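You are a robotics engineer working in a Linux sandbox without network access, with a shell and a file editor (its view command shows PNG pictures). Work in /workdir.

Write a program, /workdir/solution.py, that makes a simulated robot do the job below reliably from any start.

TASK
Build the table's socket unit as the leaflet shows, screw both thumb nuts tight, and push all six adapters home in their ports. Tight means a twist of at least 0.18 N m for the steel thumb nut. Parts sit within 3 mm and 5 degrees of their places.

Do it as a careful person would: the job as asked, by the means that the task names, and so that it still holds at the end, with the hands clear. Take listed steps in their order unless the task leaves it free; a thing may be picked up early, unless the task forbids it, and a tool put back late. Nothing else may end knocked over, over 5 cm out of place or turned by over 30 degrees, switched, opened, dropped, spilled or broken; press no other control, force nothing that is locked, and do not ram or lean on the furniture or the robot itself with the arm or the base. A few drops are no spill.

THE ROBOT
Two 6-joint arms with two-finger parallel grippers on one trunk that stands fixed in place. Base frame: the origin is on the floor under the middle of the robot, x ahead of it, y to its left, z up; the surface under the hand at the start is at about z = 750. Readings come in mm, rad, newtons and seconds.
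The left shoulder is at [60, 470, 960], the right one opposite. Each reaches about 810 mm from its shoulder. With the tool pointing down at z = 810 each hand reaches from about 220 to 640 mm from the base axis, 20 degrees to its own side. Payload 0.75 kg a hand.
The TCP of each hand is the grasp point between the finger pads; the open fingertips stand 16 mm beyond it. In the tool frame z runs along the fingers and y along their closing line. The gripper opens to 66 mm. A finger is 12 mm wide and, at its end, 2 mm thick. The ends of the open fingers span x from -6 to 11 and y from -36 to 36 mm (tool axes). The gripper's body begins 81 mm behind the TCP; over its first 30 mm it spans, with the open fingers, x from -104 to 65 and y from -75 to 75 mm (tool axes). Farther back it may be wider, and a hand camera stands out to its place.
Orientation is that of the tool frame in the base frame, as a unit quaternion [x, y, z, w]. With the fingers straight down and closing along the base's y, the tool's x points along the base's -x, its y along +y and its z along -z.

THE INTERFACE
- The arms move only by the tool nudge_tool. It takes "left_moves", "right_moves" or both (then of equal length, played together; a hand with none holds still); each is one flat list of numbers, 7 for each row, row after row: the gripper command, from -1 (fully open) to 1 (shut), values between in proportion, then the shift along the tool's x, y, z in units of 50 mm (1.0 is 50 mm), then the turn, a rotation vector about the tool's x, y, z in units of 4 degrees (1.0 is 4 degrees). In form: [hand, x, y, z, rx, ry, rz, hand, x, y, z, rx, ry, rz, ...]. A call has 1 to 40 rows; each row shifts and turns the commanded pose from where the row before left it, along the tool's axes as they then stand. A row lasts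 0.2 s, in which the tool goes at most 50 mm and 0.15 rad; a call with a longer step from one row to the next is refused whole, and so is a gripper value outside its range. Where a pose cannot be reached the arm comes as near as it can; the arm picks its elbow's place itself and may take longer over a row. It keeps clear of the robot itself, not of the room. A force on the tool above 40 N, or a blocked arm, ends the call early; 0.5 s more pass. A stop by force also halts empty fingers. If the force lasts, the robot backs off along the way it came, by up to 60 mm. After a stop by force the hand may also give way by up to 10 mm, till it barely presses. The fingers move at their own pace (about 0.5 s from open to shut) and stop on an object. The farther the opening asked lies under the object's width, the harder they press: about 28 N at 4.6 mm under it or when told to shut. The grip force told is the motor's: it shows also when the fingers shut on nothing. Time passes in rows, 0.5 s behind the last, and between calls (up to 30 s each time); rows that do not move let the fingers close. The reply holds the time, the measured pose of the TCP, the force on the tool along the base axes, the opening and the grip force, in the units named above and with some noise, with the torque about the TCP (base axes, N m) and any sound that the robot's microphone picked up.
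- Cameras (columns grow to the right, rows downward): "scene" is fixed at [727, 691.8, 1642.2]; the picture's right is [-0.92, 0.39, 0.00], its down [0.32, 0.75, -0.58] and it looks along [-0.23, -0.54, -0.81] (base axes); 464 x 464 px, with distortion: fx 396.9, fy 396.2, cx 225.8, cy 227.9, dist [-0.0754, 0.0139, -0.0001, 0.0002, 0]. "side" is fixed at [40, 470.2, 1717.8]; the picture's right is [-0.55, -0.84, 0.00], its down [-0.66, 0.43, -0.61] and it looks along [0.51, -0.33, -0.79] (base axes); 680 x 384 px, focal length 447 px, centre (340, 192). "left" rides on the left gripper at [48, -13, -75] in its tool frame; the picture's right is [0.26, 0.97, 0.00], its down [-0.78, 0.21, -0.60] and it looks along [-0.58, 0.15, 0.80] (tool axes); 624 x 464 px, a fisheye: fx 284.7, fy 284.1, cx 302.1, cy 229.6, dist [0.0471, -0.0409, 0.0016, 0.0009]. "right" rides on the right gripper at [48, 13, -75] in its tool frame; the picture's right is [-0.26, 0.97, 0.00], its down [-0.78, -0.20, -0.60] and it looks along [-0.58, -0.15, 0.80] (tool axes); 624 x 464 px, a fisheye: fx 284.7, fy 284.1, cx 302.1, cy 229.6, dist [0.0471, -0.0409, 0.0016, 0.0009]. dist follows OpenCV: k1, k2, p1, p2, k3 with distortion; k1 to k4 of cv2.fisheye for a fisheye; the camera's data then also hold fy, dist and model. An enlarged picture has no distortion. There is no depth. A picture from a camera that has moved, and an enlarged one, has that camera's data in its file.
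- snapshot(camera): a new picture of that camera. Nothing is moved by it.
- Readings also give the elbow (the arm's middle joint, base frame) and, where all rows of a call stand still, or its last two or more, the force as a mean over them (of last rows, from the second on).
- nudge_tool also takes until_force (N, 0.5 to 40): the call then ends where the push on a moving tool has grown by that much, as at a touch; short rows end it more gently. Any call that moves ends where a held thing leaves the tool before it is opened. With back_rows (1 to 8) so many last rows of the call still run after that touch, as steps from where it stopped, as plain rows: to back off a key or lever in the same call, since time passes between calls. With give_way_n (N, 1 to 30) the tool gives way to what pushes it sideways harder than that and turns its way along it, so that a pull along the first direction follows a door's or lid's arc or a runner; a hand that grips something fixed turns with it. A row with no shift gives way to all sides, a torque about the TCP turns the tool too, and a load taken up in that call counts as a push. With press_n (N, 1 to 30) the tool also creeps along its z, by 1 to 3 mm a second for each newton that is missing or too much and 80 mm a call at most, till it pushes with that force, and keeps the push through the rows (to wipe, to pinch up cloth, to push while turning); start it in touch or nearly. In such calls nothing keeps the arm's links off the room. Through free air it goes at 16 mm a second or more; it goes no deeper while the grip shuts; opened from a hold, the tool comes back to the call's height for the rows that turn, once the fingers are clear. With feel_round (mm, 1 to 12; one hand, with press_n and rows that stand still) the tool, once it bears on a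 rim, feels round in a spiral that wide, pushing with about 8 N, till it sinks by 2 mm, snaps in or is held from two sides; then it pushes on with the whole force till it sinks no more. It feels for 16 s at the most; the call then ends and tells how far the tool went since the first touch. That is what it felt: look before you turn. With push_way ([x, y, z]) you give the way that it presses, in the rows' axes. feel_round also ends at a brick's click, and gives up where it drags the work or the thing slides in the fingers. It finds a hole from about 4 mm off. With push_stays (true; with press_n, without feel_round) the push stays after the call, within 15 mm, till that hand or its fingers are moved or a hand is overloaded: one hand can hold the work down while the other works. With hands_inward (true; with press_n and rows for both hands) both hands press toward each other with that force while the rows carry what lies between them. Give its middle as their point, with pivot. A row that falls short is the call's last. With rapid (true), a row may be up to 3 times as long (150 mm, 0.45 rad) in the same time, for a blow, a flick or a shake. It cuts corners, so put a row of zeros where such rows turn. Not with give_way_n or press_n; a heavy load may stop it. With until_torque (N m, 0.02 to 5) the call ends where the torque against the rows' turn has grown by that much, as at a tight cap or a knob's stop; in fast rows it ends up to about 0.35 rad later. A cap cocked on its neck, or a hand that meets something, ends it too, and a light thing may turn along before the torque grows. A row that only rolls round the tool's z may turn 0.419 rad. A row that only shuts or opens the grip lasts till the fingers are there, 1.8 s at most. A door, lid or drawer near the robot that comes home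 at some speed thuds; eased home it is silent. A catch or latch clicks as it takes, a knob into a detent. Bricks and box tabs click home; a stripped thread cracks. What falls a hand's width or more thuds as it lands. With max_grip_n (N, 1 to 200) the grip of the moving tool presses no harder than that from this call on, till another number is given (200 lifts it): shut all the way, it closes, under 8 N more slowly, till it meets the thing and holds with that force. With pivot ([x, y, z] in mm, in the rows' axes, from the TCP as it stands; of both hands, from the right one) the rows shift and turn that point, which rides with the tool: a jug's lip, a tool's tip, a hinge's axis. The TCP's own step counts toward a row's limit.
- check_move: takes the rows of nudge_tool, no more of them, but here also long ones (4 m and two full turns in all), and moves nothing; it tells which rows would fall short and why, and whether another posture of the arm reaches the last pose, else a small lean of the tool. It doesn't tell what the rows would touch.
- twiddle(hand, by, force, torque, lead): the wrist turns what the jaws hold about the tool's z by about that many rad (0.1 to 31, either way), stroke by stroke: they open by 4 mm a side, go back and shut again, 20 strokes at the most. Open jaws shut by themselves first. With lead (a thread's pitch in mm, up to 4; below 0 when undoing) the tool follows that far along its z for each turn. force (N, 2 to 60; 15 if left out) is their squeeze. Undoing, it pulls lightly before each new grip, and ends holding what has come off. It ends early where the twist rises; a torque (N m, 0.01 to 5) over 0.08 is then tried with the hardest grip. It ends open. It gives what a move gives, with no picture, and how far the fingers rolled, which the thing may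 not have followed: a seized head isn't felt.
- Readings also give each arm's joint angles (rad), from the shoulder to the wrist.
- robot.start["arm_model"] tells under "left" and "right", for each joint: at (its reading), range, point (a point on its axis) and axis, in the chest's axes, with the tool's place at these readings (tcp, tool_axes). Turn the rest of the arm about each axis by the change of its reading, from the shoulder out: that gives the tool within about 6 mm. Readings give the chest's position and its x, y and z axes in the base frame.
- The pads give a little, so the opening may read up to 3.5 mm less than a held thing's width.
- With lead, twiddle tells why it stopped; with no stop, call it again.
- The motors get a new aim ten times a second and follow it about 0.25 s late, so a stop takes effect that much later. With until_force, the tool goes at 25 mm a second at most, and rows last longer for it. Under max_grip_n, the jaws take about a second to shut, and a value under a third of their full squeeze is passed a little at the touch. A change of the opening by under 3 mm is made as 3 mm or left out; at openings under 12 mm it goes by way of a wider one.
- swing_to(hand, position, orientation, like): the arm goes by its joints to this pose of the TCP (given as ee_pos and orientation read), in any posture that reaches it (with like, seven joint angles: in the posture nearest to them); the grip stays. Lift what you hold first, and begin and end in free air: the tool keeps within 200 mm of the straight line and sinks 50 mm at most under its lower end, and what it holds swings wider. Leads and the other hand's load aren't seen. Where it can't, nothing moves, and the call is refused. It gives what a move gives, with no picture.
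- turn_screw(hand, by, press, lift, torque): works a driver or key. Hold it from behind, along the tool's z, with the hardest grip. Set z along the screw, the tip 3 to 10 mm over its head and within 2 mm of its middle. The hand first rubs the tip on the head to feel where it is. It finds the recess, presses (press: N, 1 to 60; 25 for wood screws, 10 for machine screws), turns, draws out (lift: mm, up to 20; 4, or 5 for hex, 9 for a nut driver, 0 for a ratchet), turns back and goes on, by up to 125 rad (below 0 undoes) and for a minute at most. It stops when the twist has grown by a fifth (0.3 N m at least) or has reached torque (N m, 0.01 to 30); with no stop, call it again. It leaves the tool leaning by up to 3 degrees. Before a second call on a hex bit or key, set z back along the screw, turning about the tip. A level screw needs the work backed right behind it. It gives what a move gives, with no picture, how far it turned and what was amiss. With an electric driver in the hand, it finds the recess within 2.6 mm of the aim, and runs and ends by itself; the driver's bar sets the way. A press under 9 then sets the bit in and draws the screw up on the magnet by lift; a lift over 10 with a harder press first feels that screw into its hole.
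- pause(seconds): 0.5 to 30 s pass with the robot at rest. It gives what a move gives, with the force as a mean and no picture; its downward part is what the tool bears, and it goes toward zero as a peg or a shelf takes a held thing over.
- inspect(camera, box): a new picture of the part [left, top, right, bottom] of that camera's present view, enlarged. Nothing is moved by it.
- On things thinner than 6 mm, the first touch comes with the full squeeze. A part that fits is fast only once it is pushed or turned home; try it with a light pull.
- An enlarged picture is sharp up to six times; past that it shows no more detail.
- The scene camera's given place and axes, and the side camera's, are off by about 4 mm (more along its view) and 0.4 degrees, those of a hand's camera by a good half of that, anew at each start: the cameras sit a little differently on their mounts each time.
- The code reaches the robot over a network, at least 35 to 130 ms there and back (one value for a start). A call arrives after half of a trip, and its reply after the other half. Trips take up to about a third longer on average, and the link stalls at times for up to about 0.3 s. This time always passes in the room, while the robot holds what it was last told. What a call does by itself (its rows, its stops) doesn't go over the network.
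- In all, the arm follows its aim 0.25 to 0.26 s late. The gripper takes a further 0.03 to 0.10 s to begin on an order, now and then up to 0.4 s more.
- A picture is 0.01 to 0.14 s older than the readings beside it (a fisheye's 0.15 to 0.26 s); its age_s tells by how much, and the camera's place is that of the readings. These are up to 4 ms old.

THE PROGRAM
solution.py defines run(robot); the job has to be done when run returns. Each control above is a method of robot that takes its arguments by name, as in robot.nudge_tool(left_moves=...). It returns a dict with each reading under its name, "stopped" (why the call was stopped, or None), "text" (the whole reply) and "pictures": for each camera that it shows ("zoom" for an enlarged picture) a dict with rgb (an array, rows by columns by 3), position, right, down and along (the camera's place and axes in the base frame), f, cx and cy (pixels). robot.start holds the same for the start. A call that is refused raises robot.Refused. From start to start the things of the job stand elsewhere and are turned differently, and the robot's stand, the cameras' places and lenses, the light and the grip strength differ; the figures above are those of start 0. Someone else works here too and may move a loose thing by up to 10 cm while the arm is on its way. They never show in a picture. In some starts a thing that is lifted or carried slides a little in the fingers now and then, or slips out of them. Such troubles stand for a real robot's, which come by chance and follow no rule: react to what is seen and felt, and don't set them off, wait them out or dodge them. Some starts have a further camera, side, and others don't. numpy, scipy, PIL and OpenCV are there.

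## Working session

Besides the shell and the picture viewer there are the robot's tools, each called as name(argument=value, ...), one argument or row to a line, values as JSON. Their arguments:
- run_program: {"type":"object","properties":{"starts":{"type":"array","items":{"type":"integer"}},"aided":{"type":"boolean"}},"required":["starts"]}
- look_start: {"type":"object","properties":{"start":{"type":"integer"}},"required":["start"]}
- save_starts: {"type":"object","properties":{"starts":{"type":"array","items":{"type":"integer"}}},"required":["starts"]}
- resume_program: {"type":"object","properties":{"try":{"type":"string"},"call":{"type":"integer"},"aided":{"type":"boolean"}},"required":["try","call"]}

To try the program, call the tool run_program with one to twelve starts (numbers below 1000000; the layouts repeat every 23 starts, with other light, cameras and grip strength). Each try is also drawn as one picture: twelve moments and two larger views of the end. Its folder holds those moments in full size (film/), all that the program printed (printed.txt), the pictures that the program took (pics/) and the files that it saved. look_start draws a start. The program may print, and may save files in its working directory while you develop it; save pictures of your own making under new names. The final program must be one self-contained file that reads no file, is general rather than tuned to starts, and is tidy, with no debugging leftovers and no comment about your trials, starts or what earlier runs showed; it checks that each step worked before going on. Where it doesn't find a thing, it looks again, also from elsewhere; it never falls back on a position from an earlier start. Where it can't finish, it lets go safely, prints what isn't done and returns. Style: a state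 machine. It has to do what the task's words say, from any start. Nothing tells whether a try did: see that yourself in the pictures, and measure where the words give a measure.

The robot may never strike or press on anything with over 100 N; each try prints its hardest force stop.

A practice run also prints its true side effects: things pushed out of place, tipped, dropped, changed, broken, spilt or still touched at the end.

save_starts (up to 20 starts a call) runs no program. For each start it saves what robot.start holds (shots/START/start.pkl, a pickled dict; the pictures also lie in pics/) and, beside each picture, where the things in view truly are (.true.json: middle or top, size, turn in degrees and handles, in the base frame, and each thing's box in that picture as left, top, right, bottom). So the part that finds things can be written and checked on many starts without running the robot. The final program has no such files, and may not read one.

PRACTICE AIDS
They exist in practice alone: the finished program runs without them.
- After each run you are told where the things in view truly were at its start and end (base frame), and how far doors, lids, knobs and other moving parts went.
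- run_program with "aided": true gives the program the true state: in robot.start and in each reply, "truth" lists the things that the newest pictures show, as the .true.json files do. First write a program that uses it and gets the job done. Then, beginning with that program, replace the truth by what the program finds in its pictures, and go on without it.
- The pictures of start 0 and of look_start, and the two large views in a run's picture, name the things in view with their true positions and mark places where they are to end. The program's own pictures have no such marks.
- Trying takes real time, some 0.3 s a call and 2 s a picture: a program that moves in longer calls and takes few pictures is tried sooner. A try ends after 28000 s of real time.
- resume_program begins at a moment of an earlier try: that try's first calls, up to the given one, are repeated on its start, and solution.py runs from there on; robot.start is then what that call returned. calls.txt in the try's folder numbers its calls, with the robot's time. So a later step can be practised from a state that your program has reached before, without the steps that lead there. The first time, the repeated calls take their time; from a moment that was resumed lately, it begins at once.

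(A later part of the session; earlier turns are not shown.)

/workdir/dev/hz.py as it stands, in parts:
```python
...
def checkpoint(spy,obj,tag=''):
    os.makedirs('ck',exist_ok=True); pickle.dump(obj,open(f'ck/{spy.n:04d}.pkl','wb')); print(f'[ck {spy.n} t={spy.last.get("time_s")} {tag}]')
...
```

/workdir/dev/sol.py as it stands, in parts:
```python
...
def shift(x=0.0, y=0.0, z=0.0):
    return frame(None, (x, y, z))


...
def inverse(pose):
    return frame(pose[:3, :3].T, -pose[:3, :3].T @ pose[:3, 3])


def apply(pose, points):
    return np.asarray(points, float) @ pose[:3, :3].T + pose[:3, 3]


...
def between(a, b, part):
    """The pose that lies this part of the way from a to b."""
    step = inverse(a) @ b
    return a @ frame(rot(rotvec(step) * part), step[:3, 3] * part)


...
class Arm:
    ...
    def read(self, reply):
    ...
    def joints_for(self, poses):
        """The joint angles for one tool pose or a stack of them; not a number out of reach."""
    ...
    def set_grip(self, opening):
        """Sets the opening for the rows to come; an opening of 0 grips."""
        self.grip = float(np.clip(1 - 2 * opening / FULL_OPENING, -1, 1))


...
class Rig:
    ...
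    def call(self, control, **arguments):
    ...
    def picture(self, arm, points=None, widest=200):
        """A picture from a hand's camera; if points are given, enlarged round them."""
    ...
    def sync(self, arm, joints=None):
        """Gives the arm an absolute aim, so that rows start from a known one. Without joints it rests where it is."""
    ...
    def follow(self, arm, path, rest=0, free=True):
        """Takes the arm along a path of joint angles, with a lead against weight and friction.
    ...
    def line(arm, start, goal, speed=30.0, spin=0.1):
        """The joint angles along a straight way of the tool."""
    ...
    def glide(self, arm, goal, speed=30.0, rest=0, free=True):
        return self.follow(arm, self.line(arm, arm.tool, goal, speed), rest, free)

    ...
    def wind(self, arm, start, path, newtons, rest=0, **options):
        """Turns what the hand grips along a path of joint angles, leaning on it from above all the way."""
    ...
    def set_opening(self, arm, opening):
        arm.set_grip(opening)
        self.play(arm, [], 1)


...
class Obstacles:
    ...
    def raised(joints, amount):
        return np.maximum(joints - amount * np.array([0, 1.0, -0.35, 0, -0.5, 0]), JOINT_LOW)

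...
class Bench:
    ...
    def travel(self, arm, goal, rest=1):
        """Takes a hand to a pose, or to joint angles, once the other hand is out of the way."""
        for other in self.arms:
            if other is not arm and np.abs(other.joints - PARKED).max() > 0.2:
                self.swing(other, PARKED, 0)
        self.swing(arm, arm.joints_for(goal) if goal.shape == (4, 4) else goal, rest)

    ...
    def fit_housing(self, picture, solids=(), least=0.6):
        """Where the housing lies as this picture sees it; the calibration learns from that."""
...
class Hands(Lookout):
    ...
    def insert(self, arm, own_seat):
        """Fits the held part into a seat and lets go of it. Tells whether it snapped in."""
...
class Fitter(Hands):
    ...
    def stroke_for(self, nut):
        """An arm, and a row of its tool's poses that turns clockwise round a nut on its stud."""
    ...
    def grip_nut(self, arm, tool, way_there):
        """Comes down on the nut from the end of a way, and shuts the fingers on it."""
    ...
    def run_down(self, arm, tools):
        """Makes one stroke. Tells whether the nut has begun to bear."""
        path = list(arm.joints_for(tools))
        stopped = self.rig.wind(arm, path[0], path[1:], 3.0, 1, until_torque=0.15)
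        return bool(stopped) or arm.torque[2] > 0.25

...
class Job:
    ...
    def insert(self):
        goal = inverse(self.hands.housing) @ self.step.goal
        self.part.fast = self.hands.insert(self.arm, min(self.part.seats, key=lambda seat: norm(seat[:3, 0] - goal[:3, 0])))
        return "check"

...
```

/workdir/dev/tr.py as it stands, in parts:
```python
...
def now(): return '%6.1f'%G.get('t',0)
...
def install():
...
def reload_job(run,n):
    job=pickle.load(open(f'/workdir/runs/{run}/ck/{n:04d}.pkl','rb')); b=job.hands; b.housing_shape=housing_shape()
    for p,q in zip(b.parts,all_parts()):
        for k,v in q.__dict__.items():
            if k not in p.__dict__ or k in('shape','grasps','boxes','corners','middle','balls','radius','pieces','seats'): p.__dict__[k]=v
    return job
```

```bash
cd /workdir; cat > solution.py <<'E'
import sys; sys.path.insert(0,'/workdir/dev')
from tr import *
def nut(b,arm,tag):
    spy=G['spy']; r=spy.snapshot(camera=arm.name); T=[t for t in spy.things if 'nut' in t['name']]; H=[t for t in spy.things if 'hous' in t['name'] or 'hood' in t['name']]
    print(now(),'  TRUTH',tag,[(t['centre'],t['yaw']) for t in T+H]); return T
@logged
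def run(robot):
    job=reload_job('026_start86',645); spy=Spy(robot,645); G['job']=job; G['spy']=job.hands.rig.robot=spy; install()
    self=job.hands; rig=self.rig; nutp=job.part
    arm,tools=self.stroke_for(nutp); arm.set_grip(NUT_PLAY); self.travel(arm,tools[0]@shift(z=-HOVER))
    housing=self.fit_housing(rig.picture(arm,apply(self.housing,HOUSING_CORNERS)))
    tools=housing@inverse(self.housing)@tools; raised=shift(z=7)@tools
    rig.glide(arm,raised[0]@shift(z=-18),20); way=rig.line(arm,arm.tool,raised[0],8)
    print(nut(self,arm,'start'))
    for k in range(40):
        self.grip_nut(arm,tools[0],way); bearing=self.run_down(arm,tools)
        reached=np.abs(arm.joints_for(tools)-arm.joints).max(1).argmin()
        if not arm.aim_known: rig.sync(arm)
        rig.set_opening(arm,NUT_PLAY); nut(self,arm,'stroke')
        way=list(arm.joints_for(raised[reached::-1]))
        if bearing: break
    rig.follow(arm,way+[arm.joints_for(tools[0])],1)
    checkpoint(spy,(job,tools))
    for tq in (0.05,0.1,0.15,0.18,0.2,0.25,0.3,0.4):
        rig.sync(arm,arm.joints_for(tools[3]))
        rig.call('twiddle',hand=arm.name,by=1.5,force=30,torque=tq); print(rig.reply['text'].split('\n')[-3:]); nut(self,arm,f'twiddle {tq}')
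E
echo ok
```

```text
ok
```

resume_program(
  try="026_start86",
  call=645,
  aided=true,
)

```text
start 86: the program ran to its end; ended at 1532 s after 155 calls; force stops 0; side effects: su nut0 is still touched; picture: runs/027_start86/film.png
truly, at the start (base frame, mm): switch module middle [568.0, 416.0, 772.0], turned -99.0 degrees; mains module middle [420.0, 345.0, 776.0], turned -90.0 degrees; mains module middle [401.0, 32.0, 771.0], turned -56.0 degrees; data module middle [600.0, 360.0, 776.0], turned -90.0 degrees; video module middle [378.0, 143.0, 771.0], turned 130.0 degrees; network module middle [691.0, 361.0, 771.0], turned 45.0 degrees; audio module middle [600.0, 305.0, 776.0], turned -90.0 degrees; socket hood middle [621.0, 13.0, 760.0], turned -90.0 degrees; charger middle [711.0, -355.0, 761.0], turned -134.0 degrees; charger middle [372.0, -156.0, 761.0], turned -178.0 degrees; memory stick middle [500.0, -255.0, 790.0], turned -90.0 degrees; video receiver middle [555.0, -345.0, 795.0], turned -90.0 degrees; network adapter middle [605.0, -345.0, 788.0], turned -90.0 degrees; audio receiver middle [555.0, -255.0, 786.0], turned -90.0 degrees; steel thumb nut middle [413.0, -66.0, 758.0], turned 113.0 degrees; steel thumb nut middle [420.0, -340.0, 766.0], turned -90.0 degrees
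truly, at the end (base frame, mm): switch module middle [515.0, 108.0, 780.0], turned 89.0 degrees; mains module middle [515.0, 69.0, 779.0], turned 89.0 degrees; mains module middle [514.0, 20.0, 779.0], turned -91.0 degrees; data module middle [513.0, -20.0, 779.0], turned -91.0 degrees; video module middle [513.0, -51.0, 779.0], turned 89.0 degrees; network module middle [513.0, -82.0, 779.0], turned 89.0 degrees; audio module middle [512.0, -112.0, 779.0], turned -91.0 degrees; socket hood middle [514.0, -3.0, 783.0], turned -91.0 degrees; charger middle [711.0, -355.0, 761.0], turned -134.0 degrees; charger middle [372.0, -156.0, 761.0], turned -178.0 degrees; memory stick middle [500.0, -255.0, 790.0], turned -90.0 degrees; video receiver middle [555.0, -345.0, 795.0], turned -90.0 degrees; network adapter middle [605.0, -345.0, 788.0], turned -90.0 degrees; audio receiver middle [555.0, -255.0, 786.0], turned -90.0 degrees; steel thumb nut middle [512.0, -144.0, 801.0], turned -51.0 degrees; steel thumb nut middle [420.0, -340.0, 766.0], turned -90.0 degrees
```

```bash
cd /workdir; grep -v "shut\|stops so far: *$" runs/027_start86/log.txt | cut -c1-330 | tail -62
```

```text
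1224.9   TRUTH stroke [([515.0, -143.0, 805.0], -29.0), ([420.0, -340.0, 766.0], -90.0), ([516.0, -1.0, 783.0], -90.0)]
1233.4     stroke 12 err [-0.4 -0.8 -0.3] lag 0.2 Mz 0.06 w 23.9 F [-15. -11.   6.] 
1234.5   TRUTH stroke [([515.0, -143.0, 805.0], -119.0), ([420.0, -340.0, 766.0], -90.0), ([516.0, -1.0, 783.0], -90.0)]
1244.6     stroke 12 err [-0.7 -0.9 -0.7] lag -0.0 Mz 0.06 w 23.9 F [-3. -3.  9.] 
1245.8   TRUTH stroke [([514.0, -143.0, 805.0], 150.0), ([420.0, -340.0, 766.0], -90.0), ([516.0, -1.0, 783.0], -90.0)]
1254.6     stroke 12 err [-0.3 -0.8 -2.8] lag -0.0 Mz 0.08 w 23.9 F [14.  8.  8.] 
1255.6   TRUTH stroke [([515.0, -143.0, 804.0], 60.0), ([420.0, -340.0, 766.0], -90.0), ([516.0, -1.0, 783.0], -90.0)]
1265.0     stroke 12 err [-0.3 -0.8 -0. ] lag -0.0 Mz 0.04 w 24.3 F [-1. -1.  8.] 
1266.0   TRUTH stroke [([515.0, -142.0, 804.0], -29.0), ([420.0, -340.0, 766.0], -90.0), ([516.0, -1.0, 783.0], -90.0)]
1275.8     stroke 12 err [ 0.2 -0.6  0.5] lag 0.2 Mz 0.06 w 24.3 F [-1. -0.  8.] 
1276.7   TRUTH stroke [([515.0, -142.0, 804.0], -119.0), ([420.0, -340.0, 766.0], -90.0), ([516.0, -1.0, 783.0], -90.0)]
1286.3     stroke 12 err [ 0.2 -0.9 -0.3] lag 0.1 Mz 0.07 w 24.3 F [2. 1. 7.] 
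1287.3   TRUTH stroke [([515.0, -142.0, 804.0], 151.0), ([420.0, -340.0, 766.0], -90.0), ([516.0, -1.0, 783.0], -90.0)]
1297.5     stroke 12 err [2.  1.3 0.4] lag 0.3 Mz 0.04 w 24.3 F [-0. -1.  5.] 
1298.5   TRUTH stroke [([515.0, -142.0, 803.0], 61.0), ([420.0, -340.0, 766.0], -90.0), ([516.0, -1.0, 783.0], -90.0)]
1307.9     stroke 12 err [2.1 1.3 0.5] lag 0.3 Mz 0.10 w 24.3 F [3. 2. 5.] 
1308.9   TRUTH stroke [([516.0, -142.0, 803.0], -29.0), ([420.0, -340.0, 766.0], -90.0), ([516.0, -1.0, 783.0], -90.0)]
1317.4     stroke 12 err [ 0.5 -0.1 -2.4] lag 0.2 Mz 0.00 w 24.3 F [-7. -4.  3.] 
1318.4   TRUTH stroke [([516.0, -142.0, 803.0], -119.0), ([420.0, -340.0, 766.0], -90.0), ([516.0, -1.0, 783.0], -90.0)]
1327.4     stroke 12 err [2.3 1.2 0. ] lag 0.2 Mz 0.06 w 24.3 F [5. 3. 5.] 
1328.4   TRUTH stroke [([516.0, -142.0, 803.0], 151.0), ([420.0, -340.0, 766.0], -90.0), ([516.0, -1.0, 783.0], -90.0)]
1337.4     stroke 12 err [ 1.1  0.4 -0.6] lag 0.4 Mz 0.05 w 24.3 F [-12.  -8.   4.] 
1338.4   TRUTH stroke [([516.0, -142.0, 802.0], 61.0), ([420.0, -340.0, 766.0], -90.0), ([516.0, -1.0, 783.0], -90.0)]
1348.1     stroke 12 err [1.4 0.2 0. ] lag -0.0 Mz 0.08 w 24.3 F [-12.  -9.   6.] 
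1349.2   TRUTH stroke [([516.0, -142.0, 802.0], -29.0), ([420.0, -340.0, 766.0], -90.0), ([516.0, -1.0, 783.0], -90.0)]
1358.2     stroke 12 err [ 1.7  1.1 -3.5] lag 0.3 Mz 0.04 w 24.3 F [10.  6.  3.] 
1359.2   TRUTH stroke [([515.0, -142.0, 802.0], -119.0), ([420.0, -340.0, 766.0], -90.0), ([516.0, -1.0, 783.0], -90.0)]
1367.8     stroke 12 err [1.2 0.8 0.2] lag 0.2 Mz 0.04 w 24.3 F [4. 2. 6.] 
1368.8   TRUTH stroke [([515.0, -142.0, 802.0], 151.0), ([420.0, -340.0, 766.0], -90.0), ([515.0, -1.0, 783.0], -90.0)]
1377.9     stroke 12 err [ 0.7 -0.1  1.2] lag -0.0 Mz 0.00 w 24.3 F [-1. -1.  8.] 
1378.9   TRUTH stroke [([515.0, -142.0, 801.0], 60.0), ([420.0, -340.0, 766.0], -90.0), ([515.0, -1.0, 783.0], -90.0)]
1388.7     stroke 12 err [ 1.6  1.1 -0.5] lag 0.6 Mz 0.09 w 24.3 F [ 1. -0.  5.] 
1389.7   TRUTH stroke [([515.0, -142.0, 801.0], -29.0), ([420.0, -340.0, 766.0], -90.0), ([515.0, -1.0, 783.0], -90.0)]
1396.5       ! nudge_tool stopped in row 3 (right hand): the torque grew by the amount asked; the commanded pose is now the measured one
1396.5     stroke 12 err [-1.4  2.2 -0. ] lag 74.2 Mz -0.15 w 24.3 F [4. 4. 3.] 
1398.3   TRUTH stroke [([516.0, -142.0, 801.0], -44.0), ([420.0, -340.0, 766.0], -90.0), ([516.0, -1.0, 783.0], -90.0)]
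[ck 776 t=1400.1 ]
1412.9       ! twiddle fingers rolled: 0.0 | strokes: 2 | stopped: the twist at the wrist rose to the torque asked for
['fingers rolled: 0.0', 'strokes: 2', 'stopped: the twist at the wrist rose to the torque asked for']
1412.9   TRUTH twiddle 0.05 [([515.0, -142.0, 801.0], -47.0), ([420.0, -340.0, 766.0], -90.0), ([515.0, -1.0, 783.0], -90.0)]
1425.4       ! twiddle fingers rolled: 0.0 | strokes: 2 | stopped: the twist at the wrist rose to the torque asked for
['fingers rolled: 0.0', 'strokes: 2', 'stopped: the twist at the wrist rose to the torque asked for']
1425.4   TRUTH twiddle 0.1 [([514.0, -142.0, 801.0], -48.0), ([420.0, -340.0, 766.0], -90.0), ([515.0, -1.0, 783.0], -91.0)]
1438.0       ! twiddle fingers rolled: 0.0 | strokes: 2 | stopped: the twist at the wrist rose to the torque asked for
['fingers rolled: 0.0', 'strokes: 2', 'stopped: the twist at the wrist rose to the torque asked for']
1438.0   TRUTH twiddle 0.15 [([514.0, -143.0, 801.0], -49.0), ([420.0, -340.0, 766.0], -90.0), ([514.0, -1.0, 783.0], -91.0)]
1450.9       ! twiddle fingers rolled: 0.0 | strokes: 2 | stopped: the twist at the wrist rose to the torque asked for
['fingers rolled: 0.0', 'strokes: 2', 'stopped: the twist at the wrist rose to the torque asked for']
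1450.9   TRUTH twiddle 0.18 [([513.0, -143.0, 801.0], -49.0), ([420.0, -340.0, 766.0], -90.0), ([514.0, -1.0, 783.0], -91.0)]
1464.1       ! twiddle fingers rolled: 0.0 | strokes: 2 | stopped: the twist at the wrist rose to the torque asked for
['fingers rolled: 0.0', 'strokes: 2', 'stopped: the twist at the wrist rose to the torque asked for']
1464.1   TRUTH twiddle 0.2 [([514.0, -142.0, 801.0], -49.0), ([420.0, -340.0, 766.0], -90.0), ([515.0, -1.0, 783.0], -91.0)]
1477.1       ! twiddle fingers rolled: 0.0 | strokes: 2 | stopped: the twist at the wrist rose to the torque asked for
['fingers rolled: 0.0', 'strokes: 2', 'stopped: the twist at the wrist rose to the torque asked for']
1477.1   TRUTH twiddle 0.25 [([514.0, -142.0, 801.0], -49.0), ([420.0, -340.0, 766.0], -90.0), ([515.0, -1.0, 783.0], -91.0)]
1489.9       ! twiddle fingers rolled: 0.052 | strokes: 2 | stopped: the twist at the wrist rose to the torque asked for
['fingers rolled: 0.052', 'strokes: 2', 'stopped: the twist at the wrist rose to the torque asked for']
1489.9   TRUTH twiddle 0.3 [([514.0, -142.0, 801.0], -49.0), ([420.0, -340.0, 766.0], -90.0), ([515.0, -1.0, 783.0], -91.0)]
1531.7       ! twiddle fingers rolled: 1.344 | strokes: 5 | stopped: the arm has no room for the strokes
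['fingers rolled: 1.344', 'strokes: 5', 'stopped: the arm has no room for the strokes']
1531.7   TRUTH twiddle 0.4 [([512.0, -144.0, 801.0], -51.0), ([420.0, -340.0, 766.0], -90.0), ([514.0, -3.0, 783.0], -91.0)]
real 611 s
```

```bash
cd /workdir; grep -n "" runs/027_start86/calls.txt | sed -n '1,2p;760,780p' | cut -c1-120
```

```text
1:1 1.2 s swing_to
2:2 3.8 s nudge_tool
760:760 1373.1 s nudge_tool
761:761 1374.3 s nudge_tool
762:762 1377.9 s nudge_tool
763:763 1378.9 s nudge_tool
764:764 1379.0 s snapshot
765:765 1383.2 s nudge_tool
766:766 1384.6 s nudge_tool
767:767 1388.7 s nudge_tool
768:768 1389.7 s nudge_tool
769:769 1389.8 s snapshot
770:770 1394.0 s nudge_tool
771:771 1395.0 s nudge_tool
772:772 1396.5 s nudge_tool
773:773 1397.3 s swing_to
774:774 1398.3 s nudge_tool
775:775 1398.4 s snapshot
776:776 1400.1 s nudge_tool
777:777 1401.2 s swing_to
778:778 1412.9 s twiddle
779:779 1413.0 s snapshot
780:780 1414.2 s swing_to
```

```bash
cd /workdir; cat > solution.py <<'E'
import sys; sys.path.insert(0,'/workdir/dev')
from tr import *
def nut(b,arm,tag):
    spy=G['spy']; r=spy.snapshot(camera=arm.name); T=[t for t in spy.things if 'nut' in t['name'] and t['centre'][2]>790]; H=[t for t in spy.things if 'hous' in t['name'] or 'hood' in t['name']]
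    print(now(),'  TRUTH',tag,[(t['yaw']) for t in T+H]); return T
@logged
def run(robot):
    import pickle
    job,tools=pickle.load(open('/workdir/runs/027_start86/ck/0776.pkl','rb')); spy=Spy(robot,769); G['job']=job; G['spy']=job.hands.rig.robot=spy; install()
    self=job.hands; rig=self.rig; arm=rig.right; arm.read(rig.call('pause',seconds=0.5)); rig.sync(arm); raised=shift(z=7)@tools
    print(nut(self,arm,'start'))
    self.grip_nut(arm,tools[0],list(arm.joints_for(raised[::-1])))
    before=arm.joints_for(tools[0])
    for step in np.arange(1,70)*1/STROKE_STEP:
        joints=arm.joints_for(between(tools[int(step)],tools[int(step)+1],step%1))
        rig.wind(arm,before,[joints],3.0,3); before=joints; print('   q6 %.2f'%np.degrees(arm.joints[5]),'aim %.2f'%np.degrees(arm.aim_joints[5]),arm.torque); nut(self,arm,'%.0f'%(step*STROKE_STEP))
E
echo ok
```

```text
ok
```

resume_program(
  try="027_start86",
  call=769,
  aided=true,
)

```text
start 86: the program ran to its end; ended at 1503 s after 143 calls; force stops 0; side effects: su nut0 is still touched; picture: runs/028_start86/film.png
truly, at the start (base frame, mm): switch module middle [568.0, 416.0, 772.0], turned -99.0 degrees; mains module middle [420.0, 345.0, 776.0], turned -90.0 degrees; mains module middle [401.0, 32.0, 771.0], turned -56.0 degrees; data module middle [600.0, 360.0, 776.0], turned -90.0 degrees; video module middle [378.0, 143.0, 771.0], turned 130.0 degrees; network module middle [691.0, 361.0, 771.0], turned 45.0 degrees; audio module middle [600.0, 305.0, 776.0], turned -90.0 degrees; socket hood middle [621.0, 13.0, 760.0], turned -90.0 degrees; charger middle [711.0, -355.0, 761.0], turned -134.0 degrees; charger middle [372.0, -156.0, 761.0], turned -178.0 degrees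; memory stick middle [500.0, -255.0, 790.0], turned -90.0 degrees; video receiver middle [555.0, -345.0, 795.0], turned -90.0 degrees; network adapter middle [605.0, -345.0, 788.0], turned -90.0 degrees; audio receiver middle [555.0, -255.0, 786.0], turned -90.0 degrees; steel thumb nut middle [413.0, -66.0, 758.0], turned 113.0 degrees; steel thumb nut middle [420.0, -340.0, 766.0], turned -90.0 degrees
truly, at the end (base frame, mm): switch module middle [516.0, 111.0, 780.0], turned 90.0 degrees; mains module middle [516.0, 71.0, 779.0], turned 90.0 degrees; mains module middle [516.0, 22.0, 779.0], turned -90.0 degrees; data module middle [516.0, -18.0, 779.0], turned -90.0 degrees; video module middle [517.0, -48.0, 779.0], turned 90.0 degrees; network module middle [517.0, -79.0, 779.0], turned 90.0 degrees; audio module middle [516.0, -110.0, 779.0], turned -90.0 degrees; socket hood middle [516.0, 0.0, 783.0], turned -90.0 degrees; charger middle [711.0, -355.0, 761.0], turned -134.0 degrees; charger middle [372.0, -156.0, 761.0], turned -178.0 degrees; memory stick middle [500.0, -255.0, 790.0], turned -90.0 degrees; video receiver middle [555.0, -345.0, 795.0], turned -90.0 degrees; network adapter middle [605.0, -345.0, 788.0], turned -90.0 degrees; audio receiver middle [555.0, -255.0, 786.0], turned -90.0 degrees; steel thumb nut middle [516.0, -142.0, 801.0], turned -55.0 degrees; steel thumb nut middle [420.0, -340.0, 766.0], turned -90.0 degrees
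```

```bash
cd /workdir; sed -n 1,3p runs/028_start86/log.txt | cut -c1-700; grep -v "shut\|stops so far: *$" runs/028_start86/log.txt | tail -n +3 | paste - - - | sed 's/  */ /g; s/stroke 1 err//; s/F \[[^]]*\]//; s/TRUTH//' | cut -c1-150 | head -72
```

```text
1391.8   TRUTH start [-29.0, -90.0]
[{'name': 'steel thumb nut', 'centre': [515.0, -142.0, 801.0], 'size': [26.0, 26.0, 16.0], 'yaw': -29.0, 'tilt': 0, 'foot_top_z': [793.0, 809.0]}]
1397.2     shut 24.3 32.9
1398.6  [ 0.5 -0.6 0.1] lag 0.2 Mz 0.05 w 24.3  	 q6 -98.46 aim -102.00 [0.06 0.16 0.05]	1398.6  1 [-30.0, -90.0]
1400.1  [ 0.5 -0.7 0.1] lag 0.2 Mz 0.09 w 24.3  	 q6 -97.48 aim -101.00 [-0.08 0.34 0.09]	1400.1  2 [-31.0, -90.0]
1401.7  [ 0.5 -0.6 0. ] lag 0.3 Mz 0.10 w 24.3  	 q6 -96.36 aim -100.00 [-0.02 0.25 0.1 ]	1401.7  3 [-31.0, -90.0]
1403.2  [ 0.4 -0.6 0. ] lag 0.8 Mz 0.17 w 24.3  	 q6 -95.99 aim -99.00 [-0.42 0.16 0.17]	1403.2  4 [-32.0, -90.0]
1404.7  [ 0.4 -0.6 0. ] lag 0.9 Mz 0.09 w 24.3  	 q6 -95.08 aim -98.00 [ 0.25 -0.38 0.09]	1404.7  5 [-33.0, -90.0]
1406.2  [ 0.5 -0.6 -0.1] lag 0.6 Mz 0.19 w 24.3  	 q6 -93.76 aim -97.00 [-0.09 0.35 0.19]	1406.2  6 [-34.0, -90.0]
1407.8  [ 0.4 -0.6 0. ] lag 1.0 Mz 0.19 w 24.3  	 q6 -93.24 aim -96.00 [ 0.07 -0.49 0.19]	1407.8  7 [-34.0, -90.0]
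1409.3  [ 0.5 -0.6 0. ] lag 0.9 Mz 0.13 w 24.3  	 q6 -92.02 aim -95.00 [-0.14 0.38 0.13]	1409.3  8 [-36.0, -90.0]
1410.9  [ 0.5 -0.7 0. ] lag 0.7 Mz 0.19 w 24.3  	 q6 -90.87 aim -94.00 [ 0.3 -0.39 0.19]	1410.9  9 [-37.0, -90.0]
1412.4  [ 0.5 -0.6 -0.1] lag 1.2 Mz 0.21 w 24.3  	 q6 -90.40 aim -93.00 [-0.35 0.19 0.21]	1412.4  10 [-37.0, -90.0]
1413.9  [ 0.5 -0.6 -0.2] lag 1.1 Mz 0.19 w 24.3  	 q6 -89.26 aim -92.00 [-0.2 0.37 0.19]	1413.9  11 [-38.0, -90.0]
1415.5  [ 0.3 -0.6 -0.1] lag 1.6 Mz 0.23 w 24.3  	 q6 -88.75 aim -91.00 [ 0.07 -0.51 0.23]	1415.5  12 [-38.0, -90.0]
1417.0  [ 0.3 -0.6 -0.2] lag 1.2 Mz 0.15 w 24.3  	 q6 -87.38 aim -90.00 [ 0.33 -0.38 0.15]	1417.0  13 [-40.0, -90.0]
1418.6  [ 0.4 -0.6 -0.2] lag 1.6 Mz 0.21 w 24.3  	 q6 -86.79 aim -89.00 [ 0.35 -0.35 0.21]	1418.6  14 [-40.0, -90.0]
1420.1  [ 0.4 -0.7 -0.2] lag 1.5 Mz 0.22 w 24.3  	 q6 -85.68 aim -88.00 [ 0.31 -0.39 0.22]	1420.1  15 [-41.0, -90.0]
1421.7  [ 0.4 -0.6 -0.2] lag 1.7 Mz 0.28 w 24.3  	 q6 -84.77 aim -87.00 [ 0.3 -0.26 0.28]	1421.7  16 [-42.0, -90.0]
1423.2  [ 0.3 -0.6 -0.3] lag 1.7 Mz 0.27 w 24.3  	 q6 -83.75 aim -86.00 [ 0.32 -0.32 0.27]	1423.2  17 [-43.0, -90.0]
1424.7  [ 0.3 -0.6 -0.3] lag 1.8 Mz 0.31 w 24.3  	 q6 -83.04 aim -85.00 [ 0.33 -0.3 0.31]	1424.7  18 [-43.0, -90.0]
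1426.2  [ 0.3 -0.6 -0.3] lag 1.9 Mz 0.28 w 24.3  	 q6 -82.07 aim -84.00 [ 0.32 -0.32 0.28]	1426.2  19 [-44.0, -90.0]
1427.8  [ 0.4 -0.6 -0.3] lag 1.9 Mz 0.31 w 24.3  	 q6 -81.02 aim -83.00 [ 0.23 -0.3 0.31]	1427.8  20 [-45.0, -90.0]
1429.3  [ 0.4 -0.7 -0.3] lag 1.9 Mz 0.32 w 24.3  	 q6 -80.13 aim -82.00 [ 0.33 -0.37 0.32]	1429.3  21 [-46.0, -90.0]
1430.8  [ 0.4 -0.7 -0.3] lag 2.1 Mz 0.39 w 24.3  	 q6 -79.38 aim -81.00 [-0.12 -0.2 0.39]	1430.8  22 [-46.0, -90.0]
1432.3  [ 0.5 -0.8 -0.3] lag 2.3 Mz 0.33 w 24.3  	 q6 -78.58 aim -80.00 [ 0.26 -0.23 0.33]	1432.3  23 [-47.0, -90.0]
1433.9  [ 0.5 -0.8 -0.4] lag 2.1 Mz 0.40 w 24.3  	 q6 -77.36 aim -79.00 [ 0.22 -0.24 0.4 ]	1433.9  24 [-47.0, -90.0]
1435.4  [ 0.5 -0.9 -0.4] lag 2.2 Mz 0.32 w 24.3  	 q6 -76.43 aim -78.00 [ 0.32 -0.28 0.32]	1435.4  25 [-48.0, -90.0]
1436.9  [ 0.6 -0.8 -0.7] lag 1.9 Mz 0.39 w 24.3  	 q6 -75.14 aim -77.00 [ 0.05 -0.52 0.39]	1436.9  26 [-48.0, -90.0]
1438.4  [ 0.6 -0.9 -0.6] lag 2.0 Mz 0.35 w 24.3  	 q6 -74.19 aim -76.00 [ 0.44 -0.43 0.35]	1438.4  27 [-49.0, -90.0]
1440.0  [ 0.6 -1.1 -0.8] lag 1.8 Mz 0.38 w 24.3  	 q6 -73.08 aim -75.00 [-0.1 -0.22 0.38]	1440.0  28 [-49.0, -90.0]
1441.5  [ 0.6 -1.2 -0.8] lag 1.9 Mz 0.33 w 24.3  	 q6 -72.06 aim -74.00 [ 0.14 -0.14 0.33]	1441.5  29 [-50.0, -90.0]
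1443.0  [ 0.7 -1.4 -0.7] lag 1.6 Mz 0.33 w 24.3  	 q6 -70.78 aim -73.00 [ 0.24 -0.28 0.33]	1443.0  30 [-50.0, -90.0]
1444.5  [ 0.8 -1.3 -0.8] lag 2.1 Mz 0.33 w 24.3  	 q6 -70.38 aim -72.00 [ 0.09 -0.56 0.33]	1444.5  31 [-51.0, -90.0]
1446.0  [ 0.7 -1.5 -0.9] lag 1.9 Mz 0.29 w 24.7  	 q6 -69.09 aim -71.00 [ 0.25 -0.26 0.29]	1446.0  32 [-51.0, -90.0]
1447.6  [ 0.8 -1.7 -0.9] lag 1.9 Mz 0.37 w 24.7  	 q6 -68.17 aim -70.00 [ 0.04 -0.44 0.37]	1447.6  33 [-51.0, -90.0]
1449.1  [ 0.8 -1.9 -0.9] lag 1.5 Mz 0.27 w 24.7  	 q6 -66.83 aim -69.00 [ 0.34 -0.3 0.27]	1449.1  34 [-52.0, -90.0]
1450.7  [ 0.8 -2. -0.9] lag 1.9 Mz 0.37 w 24.7  	 q6 -66.26 aim -68.00 [-0.26 0.14 0.37]	1450.7  35 [-52.0, -90.0]
1452.2  [ 0.9 -2.3 -1. ] lag 1.9 Mz 0.40 w 24.7  	 q6 -65.20 aim -67.00 [-0.12 -0.02 0.4 ]	1452.2  36 [-52.0, -90.0]
1453.7  [ 0.9 -2.7 -1. ] lag 1.3 Mz 0.31 w 24.7  	 q6 -63.60 aim -66.00 [0.07 0.12 0.31]	1453.7  37 [-52.0, -90.0]
1455.2  [ 0.9 -2.8 -1.1] lag 1.5 Mz 0.40 w 24.7  	 q6 -62.88 aim -65.00 [-0.36 0.24 0.4 ]	1455.2  38 [-53.0, -90.0]
1456.8  [ 0.9 -3. -1.4] lag 1.0 Mz 0.23 w 24.3  	 q6 -61.42 aim -64.00 [-0.19 0. 0.23]	1456.8  39 [-53.0, -90.0]
1458.3  [ 0.8 -3.2 -1.5] lag 0.5 Mz 0.15 w 24.3  	 q6 -59.95 aim -63.00 [-0.16 0.05 0.15]	1458.3  40 [-53.0, -90.0]
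1459.8  [ 0.7 -3.5 -1.5] lag 0.7 Mz 0.20 w 24.3  	 q6 -59.15 aim -62.00 [-0.2 0.09 0.2 ]	1459.8  41 [-53.0, -90.0]
1461.3  [ 0.6 -4. -1.3] lag 0.6 Mz 0.14 w 24.3  	 q6 -58.09 aim -61.00 [0.09 0.04 0.14]	1461.3  42 [-53.0, -90.0]
1462.9  [ 0.6 -4.2 -1.3] lag 0.7 Mz 0.18 w 24.3  	 q6 -57.15 aim -60.00 [-0.12 0. 0.18]	1462.9  43 [-53.0, -90.0]
1464.4  [ 0.4 -4.4 -1.4] lag 0.3 Mz 0.15 w 23.9  	 q6 -55.77 aim -59.00 [0.14 0. 0.15]	1464.4  44 [-53.0, -90.0]
1465.9  [ 0.4 -4.5 -1.4] lag 0.7 Mz 0.19 w 23.9  	 q6 -55.20 aim -58.00 [ 0.09 -0.27 0.19]	1465.9  45 [-53.0, -90.0]
1467.5  [ 0.7 -4.5 -1.5] lag 1.1 Mz 0.21 w 23.9  	 q6 -54.55 aim -57.00 [ 0.02 -0.27 0.21]	1467.5  46 [-53.0, -90.0]
1469.1  [ 0.6 -4.7 -1.5] lag 1.0 Mz 0.21 w 23.9  	 q6 -53.59 aim -56.00 [ 0.08 -0.19 0.21]	1469.1  47 [-53.0, -90.0]
1470.8  [ 0.6 -4.8 -1.5] lag 0.9 Mz 0.20 w 23.9  	 q6 -52.42 aim -55.00 [-0.16 0.24 0.2 ]	1470.8  48 [-53.0, -90.0]
1472.4  [ 0.6 -4.9 -1.6] lag 1.3 Mz 0.29 w 23.9  	 q6 -51.79 aim -54.00 [-0.28 0.33 0.29]	1472.4  49 [-53.0, -90.0]
1474.0  [ 0.6 -5. -1.8] lag 1.2 Mz 0.29 w 23.9  	 q6 -50.69 aim -53.00 [-0.25 0.3 0.29]	1474.0  50 [-53.0, -90.0]
1475.5  [ 0.4 -5.2 -1.7] lag 1.3 Mz 0.29 w 23.9  	 q6 -49.87 aim -52.00 [-0.19 0.37 0.29]	1475.5  51 [-53.0, -90.0]
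1477.0  [ 0.4 -5.4 -1.8] lag 1.3 Mz 0.33 w 23.9  	 q6 -48.87 aim -51.00 [-0.17 0.34 0.33]	1477.0  52 [-53.0, -90.0]
1478.6  [ 0.3 -5.5 -1.7] lag 1.4 Mz 0.31 w 23.9  	 q6 -47.97 aim -50.00 [ 0.07 -0.33 0.31]	1478.6  53 [-54.0, -90.0]
1480.1  [ 0.3 -5.6 -1.8] lag 1.5 Mz 0.35 w 23.9  	 q6 -47.10 aim -49.00 [-0.08 0.26 0.35]	1480.1  54 [-54.0, -90.0]
1481.6  [ 0.3 -5.7 -1.8] lag 1.6 Mz 0.36 w 23.9  	 q6 -46.23 aim -48.00 [-0.05 0.07 0.36]	1481.6  55 [-54.0, -90.0]
1483.1  [ 0.1 -5.8 -1.7] lag 1.7 Mz 0.34 w 23.9  	 q6 -45.27 aim -47.00 [0.1 0.11 0.34]	1483.1  56 [-54.0, -90.0]
1484.7  [-0.3 -6.3 -1.8] lag 0.1 Mz 0.09 w 23.6  	 q6 -42.77 aim -46.00 [ 0.12 -0.32 0.09]	1484.7  57 [-54.0, -90.0]
1486.2  [-0.3 -6.3 -1.8] lag 0.5 Mz 0.16 w 23.6  	 q6 -42.11 aim -45.00 [ 0.21 -0.27 0.16]	1486.2  58 [-54.0, -90.0]
1487.9  [-0.2 -6.3 -1.8] lag 1.0 Mz 0.22 w 23.6  	 q6 -41.59 aim -44.00 [ 0.24 -0.2 0.22]	1487.9  59 [-54.0, -90.0]
1489.4  [-0.2 -6.4 -2. ] lag 1.2 Mz 0.27 w 23.6  	 q6 -40.80 aim -43.00 [-0.18 0.5 0.27]	1489.4  60 [-55.0, -90.0]
1490.9  [-0.4 -6.5 -1.9] lag 1.3 Mz 0.26 w 23.2  	 q6 -39.85 aim -42.00 [ 0.17 -0.21 0.26]	1490.9  61 [-55.0, -90.0]
1492.4  [-0.6 -7. -2.2] lag 0.2 Mz 0.17 w 22.8  	 q6 -37.83 aim -41.00 [-0.21 0.44 0.17]	1492.4  62 [-55.0, -90.0]
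1493.9  [-0.7 -6.9 -2.2] lag 0.4 Mz 0.18 w 22.8  	 q6 -37.10 aim -40.00 [0.18 0.04 0.18]	1493.9  63 [-55.0, -90.0]
1495.4  [-0.9 -7.1 -2.3] lag 0.1 Mz 0.07 w 22.4  	 q6 -35.74 aim -39.00 [0.18 0.01 0.07]	1495.4  64 [-55.0, -90.0]
1497.0  [-1.1 -7.3 -2.3] lag 0.1 Mz 0.09 w 22.4  	 q6 -34.86 aim -38.00 [ 0.18 -0.1 0.09]	1497.0  65 [-55.0, -90.0]
1498.5  [-1.3 -7.5 -2.4] lag 0.1 Mz 0.12 w 22.0  	 q6 -33.79 aim -37.00 [0.12 0.04 0.12]	1498.5  66 [-55.0, -90.0]
1500.0  [-1.5 -7.5 -2.4] lag 0.5 Mz 0.12 w 22.0  	 q6 -33.11 aim -36.00 [ 0.14 -0.03 0.12]	1500.0  67 [-55.0, -90.0]
1501.8  [-1.6 -7.6 -2.4] lag 0.6 Mz 0.19 w 22.0  	 q6 -32.28 aim -35.00 [0.13 0. 0.19]	1501.8  68 [-55.0, -90.0]
1503.3  [-1.7 -7.7 -2.4] lag 0.9 Mz 0.19 w 21.7  	 q6 -31.50 aim -34.00 [ 0.3 -0.15 0.19]	1503.3  69 [-55.0, -90.0]
real 212 s		
```

```bash
cd /workdir
cat src/80_hands.py
```

```text
# ---------------------------------------------------------------- taking parts, laying them down, fitting them in

def entry_height(part):
    """How high above its seat a part is when it first can bear on a rim."""
    if part.kind == "plug":
        return PLUGS[part.colour].tip
    return {"module": RIM - BAY_FLOOR, "hood": STUD_TOP - ROOF_TOP + HOOD_ROOF, "nut": STUD_TOP - ROOF_TOP}[part.kind]


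def planning_height(part):
    """How high above its seat the fingers need to bring a part."""
    return {"module": 2.5, "hood": 0.0, "nut": 6.0, "plug": 0.0}[part.kind]


class Hands(Lookout):
    """What the hands can do with a part."""

    def take(self, step):
        part, arm, grasp, rig = step.part, step.arm, step.grasp, self.rig
        twist = inverse(part.pose) @ step.source
        play, _ = finger_room(self.obstacles(part), own_obstacle(part, part.pose), step.source @ grasp.pose, grasp.width)
        arm.set_grip(grasp.width + 2 * play)
        self.travel(arm, step.source @ grasp.pose @ shift(z=-HOVER))
        if not self.look_again(arm, part):
            part.lose(part.centre)
            raise Trouble(f"the {part.name} isn't where it was")
        if not still_possible(arm, grasp, part.pose @ twist, self.obstacles(part), own_obstacle(part, part.pose)):
            raise Trouble(f"the {part.name} needs another grasp")
        part.failed_grasps.append(grasp)
        tool = part.pose @ twist @ grasp.pose
        for distance, speed in ((22, 30), (7, 10), (0, 6)):
            rig.glide(arm, tool @ shift(z=-distance), speed)
        rig.set_opening(arm, 0)
        if not -4.0 < arm.opening - grasp.width < 2.5 + 40 * norm(rotvec(twist)):
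            rig.set_opening(arm, grasp.width + 2 * play)
            raise Trouble(f"the fingers missed the {part.name}")
        guesses = [inverse(arm.tool) @ pose for pose in (part.pose @ twist, part.pose)]
        for hold in guesses:
            hold[1, 3] -= apply(hold @ grasp.pose, (0, 0, PAD))[1]
        arm.load, arm.grasp, part.in_housing = part, grasp, None
        arm.load_in_view = inverse(arm.mount) @ guesses[0]
        shut = arm.tool
        for height, speed in ((16, 8), (LIFT, 20)):
            rig.glide(arm, moved(shut, (0, 0, height)), speed, free=False)
            self.check_hold(arm)
        self.look_at_load(arm, others=[inverse(arm.mount) @ hold for hold in guesses[1:] if norm(rotvec(twist)) > 0.01])
        part.failed_grasps.pop()

    def check_hold(self, arm):
        if arm.opening < arm.grasp.width - 5:
            part = arm.load
            part.lose(apply(arm.tool @ self.hold(arm), part.middle))
            arm.load = None
            raise Trouble(f"the {part.name} has left the fingers")

    def look_at_load(self, arm, others=()):
        """Finds out how the part lies in the fingers."""
        self.check_hold(arm)
        part = arm.load
        corners = part.middle + 1.25 * (part.corners - part.middle)
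        picture = self.rig.picture(arm, apply(arm.tool @ self.hold(arm), corners))
        self.fit_load(picture, others)

    def held_grasp(self, arm):
        """The grasp as it has turned out; it is the poorer, the more the part has slid."""
        pose, planned = inverse(self.hold(arm)), arm.grasp
        slid = norm(apply(pose, (0, 0, PAD)) - apply(planned.pose, (0, 0, PAD)))
        askew = angle_between(pose[:3, 1], planned.pose[:3, 1])
        return Grasp(pose, planned.width, planned.cost + (slid / 2.5) ** 2 + (askew / rad(1.5)) ** 2)

    def let_go(self, arm, pose):
        """Opens the fingers and backs the hand away from a part that stays in this pose."""
        part, rig = arm.load, self.rig
        tool = pose @ inverse(self.hold(arm))
        play, _ = finger_room(self.obstacles(part), Obstacles([], table=False), tool, arm.grasp.width, True)
        rig.sync(arm)
        rig.set_opening(arm, arm.opening + 1 + 2 * play)
        arm.load, part.pose = None, pose
        self.back_off(arm)

    def back_off(self, arm):
        self.rig.glide(arm, moved(arm.tool @ shift(z=-20), (0, 0, 2)), 10, free=False)
        self.rig.glide(arm, moved(arm.tool @ shift(z=20 - HOVER), (0, 0, 5)), 20, rest=1, free=False)

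    def withdraw(self, arm):
        """Lifts a hand that is low among the things: an empty one along its fingers, a laden one straight up."""
        if arm.load is not None:
            self.check_hold(arm)
            height = apply(arm.tool @ self.hold(arm), arm.load.corners)[:, 2].min() - TABLE_Z
            if height < 70:
                self.rig.glide(arm, moved(arm.tool, (0, 0, max(70 - height, 15))), 10, rest=1, free=False)
            self.look_at_load(arm)
        elif self.obstacles().gaps(arm.tool, hand_balls(arm.opening))[0] < 15:
            self.back_off(arm)
        if self.surveyed:
            self.housing_may_have_slid(0.7, 2.0)

    def put_away(self, arm):
        """Lays the held part on a free spot of the table, turned as it is."""
        part, pose = arm.load, arm.tool @ self.hold(arm)
        middle = apply(pose, part.middle)
        x, y, _ = min((apply(spot, part.middle) for spot in self.spots(part)), key=lambda point: norm(point - arm.shoulder))
        yaw = heading((x, y) - arm.shoulder[:2]) - heading(middle - arm.shoulder)
        self.lay_down(arm, part.resting(frame(pose[:3, :3]), x, y, 0.0 if part.kind == "hood" else yaw))

    def lay_down(self, arm, spot):
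        self.travel(arm, self.tool_over(arm, spot, LIFT))
        self.look_at_load(arm)
        tool = self.tool_over(arm, spot, 0)
        self.rig.glide(arm, moved(tool, (0, 0, 10)), 15, free=False)
        self.check_hold(arm)
        self.rig.press(arm, moved(tool, (0, 0, -3)), 4, apply(spot, arm.load.middle), 6)
        self.let_go(arm, moved(spot, (arm.tool[:3, 3] - tool[:3, 3]) * (1, 1, 0)))

    def tool_over(self, arm, seat, height):
        return moved(seat, (0, 0, height)) @ inverse(self.hold(arm))

    def offset(self, arm, seat):
        """Where the held part is against its seat: how far beside it, and how high above it."""
        x, y, z = (inverse(seat) @ arm.tool @ self.hold(arm))[:3, 3]
        return np.hypot(x, y), z

    def sight_seat(self, arm, own_seat):
        """Where a seat lies as the camera sees it from here."""
        self.look_at_load(arm)
        picture = self.rig.picture(arm, apply(self.housing, HOUSING_CORNERS))
        housing = self.fit_housing(picture, self.load_solids(picture))
        return (self.housing if housing is None else housing) @ own_seat

    def push(self, arm, seat, height, newtons):
        """Pushes the held part down toward a height over its seat; returns the height that it has got to."""
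        self.rig.press(arm, self.tool_over(arm, seat, height), newtons, seat[:3, 3])
        self.check_hold(arm)
        return self.offset(arm, seat)[1]

    def sink(self, arm, seat, newtons):
        """Pushes the held part down for as long as it gives way; returns the height that it has got to."""
        height = self.offset(arm, seat)[1]
        for _ in range(8):
            before, height = height, self.push(arm, seat, max(height - 3, 0), newtons)
            if before - height < 0.8 or before < 3 or self.rig.snapped():
                break
        return height

    def feel(self, arm, seat):
        self.rig.feel(arm, 9, 3)
        self.check_hold(arm)
        return self.offset(arm, seat)

    def start_in(self, arm, own_seat):
        """Gets the held part past the rim of its place. Returns the seat's pose in the room."""
        part, rig = arm.load, self.rig
        entry, seat = entry_height(part), self.housing @ own_seat
        self.travel(arm, self.tool_over(arm, seat, LIFT + 3))
        for attempt in range(7):
            if attempt:
                rig.glide(arm, moved(arm.tool, (0, 0, max(entry + 8 - self.offset(arm, seat)[1], 5))), 8, free=False)
                self.housing_may_have_slid(0.3, 1.0)
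            self.check_hold(arm)
            rig.glide(arm, self.tool_over(arm, seat, entry + 20), 15)
            rig.glide(arm, self.tool_over(arm, seat, entry + 13), 6, rest=1)
            seat = self.sight_seat(arm, own_seat)
            goal = moved(seat, (0, 0, planning_height(part)))
            if not still_possible(arm, self.held_grasp(arm), goal, self.obstacles(), own_obstacle(part, goal), True):
                raise Trouble(f"the {part.name} has shifted in the fingers")
            for height in (9, 6, 3):
                rig.glide(arm, self.tool_over(arm, seat, entry + height), 4)
            rig.glide(arm, self.tool_over(arm, seat, entry - 1), 3, free=False)
            for newtons in (3, 6, 9) if part.kind == "plug" else (3,):
                if self.push(arm, seat, entry - 2, newtons) < entry - 4 and self.offset(arm, seat)[0] < 4:
                    return seat
            if self.offset(arm, seat)[0] < 2.2 + 0.3 * attempt:
                beside, height = self.feel(arm, seat)
                if height < entry - 4 and beside < 4.5:
                    return seat
        raise Trouble(f"the {part.name} doesn't go in")

    def insert(self, arm, own_seat):
        """Fits the held part into a seat and lets go of it. Tells whether it snapped in."""
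        part, rig = arm.load, self.rig
        rig.sounds.clear()
        seat = self.start_in(arm, own_seat)
        if part.kind == "plug":
            for newtons in (10, 15, 20, 25, 30):
                if rig.snapped() or self.sink(arm, seat, newtons) < -5:
                    break
        else:
            for _ in range(4):
                if self.sink(arm, seat, 4) < planning_height(part) + 3.5:
                    break
                self.feel(arm, seat)
        snapped = rig.snapped()
        self.housing_may_have_slid(0.3, 1.0)
        seat = self.sight_seat(arm, own_seat)
        beside, height = self.offset(arm, seat)
        lean = angle_between((arm.tool @ self.hold(arm))[:3, 2], Z)
        deep_enough = entry_height(part) - 3.5 if part.kind == "plug" else planning_height(part) + 4.5
        if not snapped and (beside > 4.5 or height > deep_enough or lean > rad(9)):
            raise Trouble(f"the {part.name} doesn't go all the way in")
        part.in_housing = own_seat @ shift(z=max(height, 0) if part.kind in ("nut", "plug") and not snapped else 0)
        self.let_go(arm, self.housing @ part.in_housing)
        return snapped

    def is_in_place(self, arm, part):
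        """Looks whether a part still is where it was put into the housing. If not, it counts as a loose one."""
        self.housing_may_have_slid(0.2, 0.7)
        housing = self.fit_housing(self.rig.picture(arm, apply(self.housing, HOUSING_CORNERS)))
        expected = (self.housing if housing is None else housing) @ part.in_housing
        if not self.look_again(arm, part, 6):
            part.lose(part.centre)
            return False
        miss = part.centre - apply(expected, part.middle)
        if norm(miss[:2]) > 4.5 or abs(miss[2]) > 6 or angle_between(part.pose[:3, 2], Z) > rad(8):
            part.in_housing, part.done = None, False
            return False
        part.pose = self.housing @ part.in_housing
        return True

    def press_home(self, plug):
        """Pushes on the top of a plug that stands in its port, with shut fingers. Tells whether it snapped in."""
        rig, top = self.rig, PLUGS[plug.colour].height
        tools = np.array([shift(z=top) @ hand_pointing(rad(yaw), rad(tilt)) @ shift(z=-16)
                          for yaw in range(0, 360, 15) for tilt in range(0, 41, 5)])
        home = self.housing @ shift(*plug.in_housing[:2, 3], plug.seats[0][2, 3])
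        arm, tool = self.best_tool(home @ tools, hand_balls(0), self.obstacles(plug))
        arm.set_grip(0)
        self.travel(arm, moved(tool, (0, 0, LIFT)))
        housing = self.fit_housing(rig.picture(arm, apply(self.housing, HOUSING_CORNERS)))
        if housing is not None:
            tool = housing @ inverse(self.housing) @ tool
        height = plug.pose[2, 3] - home[2, 3]
        for rise, speed in ((15, 20), (8, 6), (4, 4)):
            rig.glide(arm, moved(tool, (0, 0, height + rise)), speed)
        rig.sounds.clear()
        for newtons in (3, 8, 14, 20, 25, 30, 33):
            stopped = rig.press(arm, moved(tool, (0, 0, max(height - 2, 0))), newtons, apply(tool, (0, 0, 16)))
            height = arm.tool[2, 3] - tool[2, 3]
            if stopped or rig.snapped() or height < -4:
                break
        rig.sync(arm)
        rig.glide(arm, moved(arm.tool, (0, 0, LIFT)), 15, rest=1, free=False)
        self.housing_may_have_slid(0.3, 1.0)
        return arm, rig.snapped()

    def best_tool(self, tools, balls, obstacles):
        """The arm and the one of the tool poses that is most upright, well within reach and clear."""
        rooms = np.array([arm.room_left(ways_in_and_out(tools)).min(1) for arm in self.arms])
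        costs = np.where(rooms > 0, 10 * (1 + tools[:, 2, 2]) + np.exp(-np.abs(rooms) / 0.1), np.inf)
        index = first_clear(tools, costs.min(0), obstacles, balls, 2.0)
        if index is None:
            raise Trouble("no hand can get there")
        return self.arms[costs[:, index].argmin()], tools[index]
```

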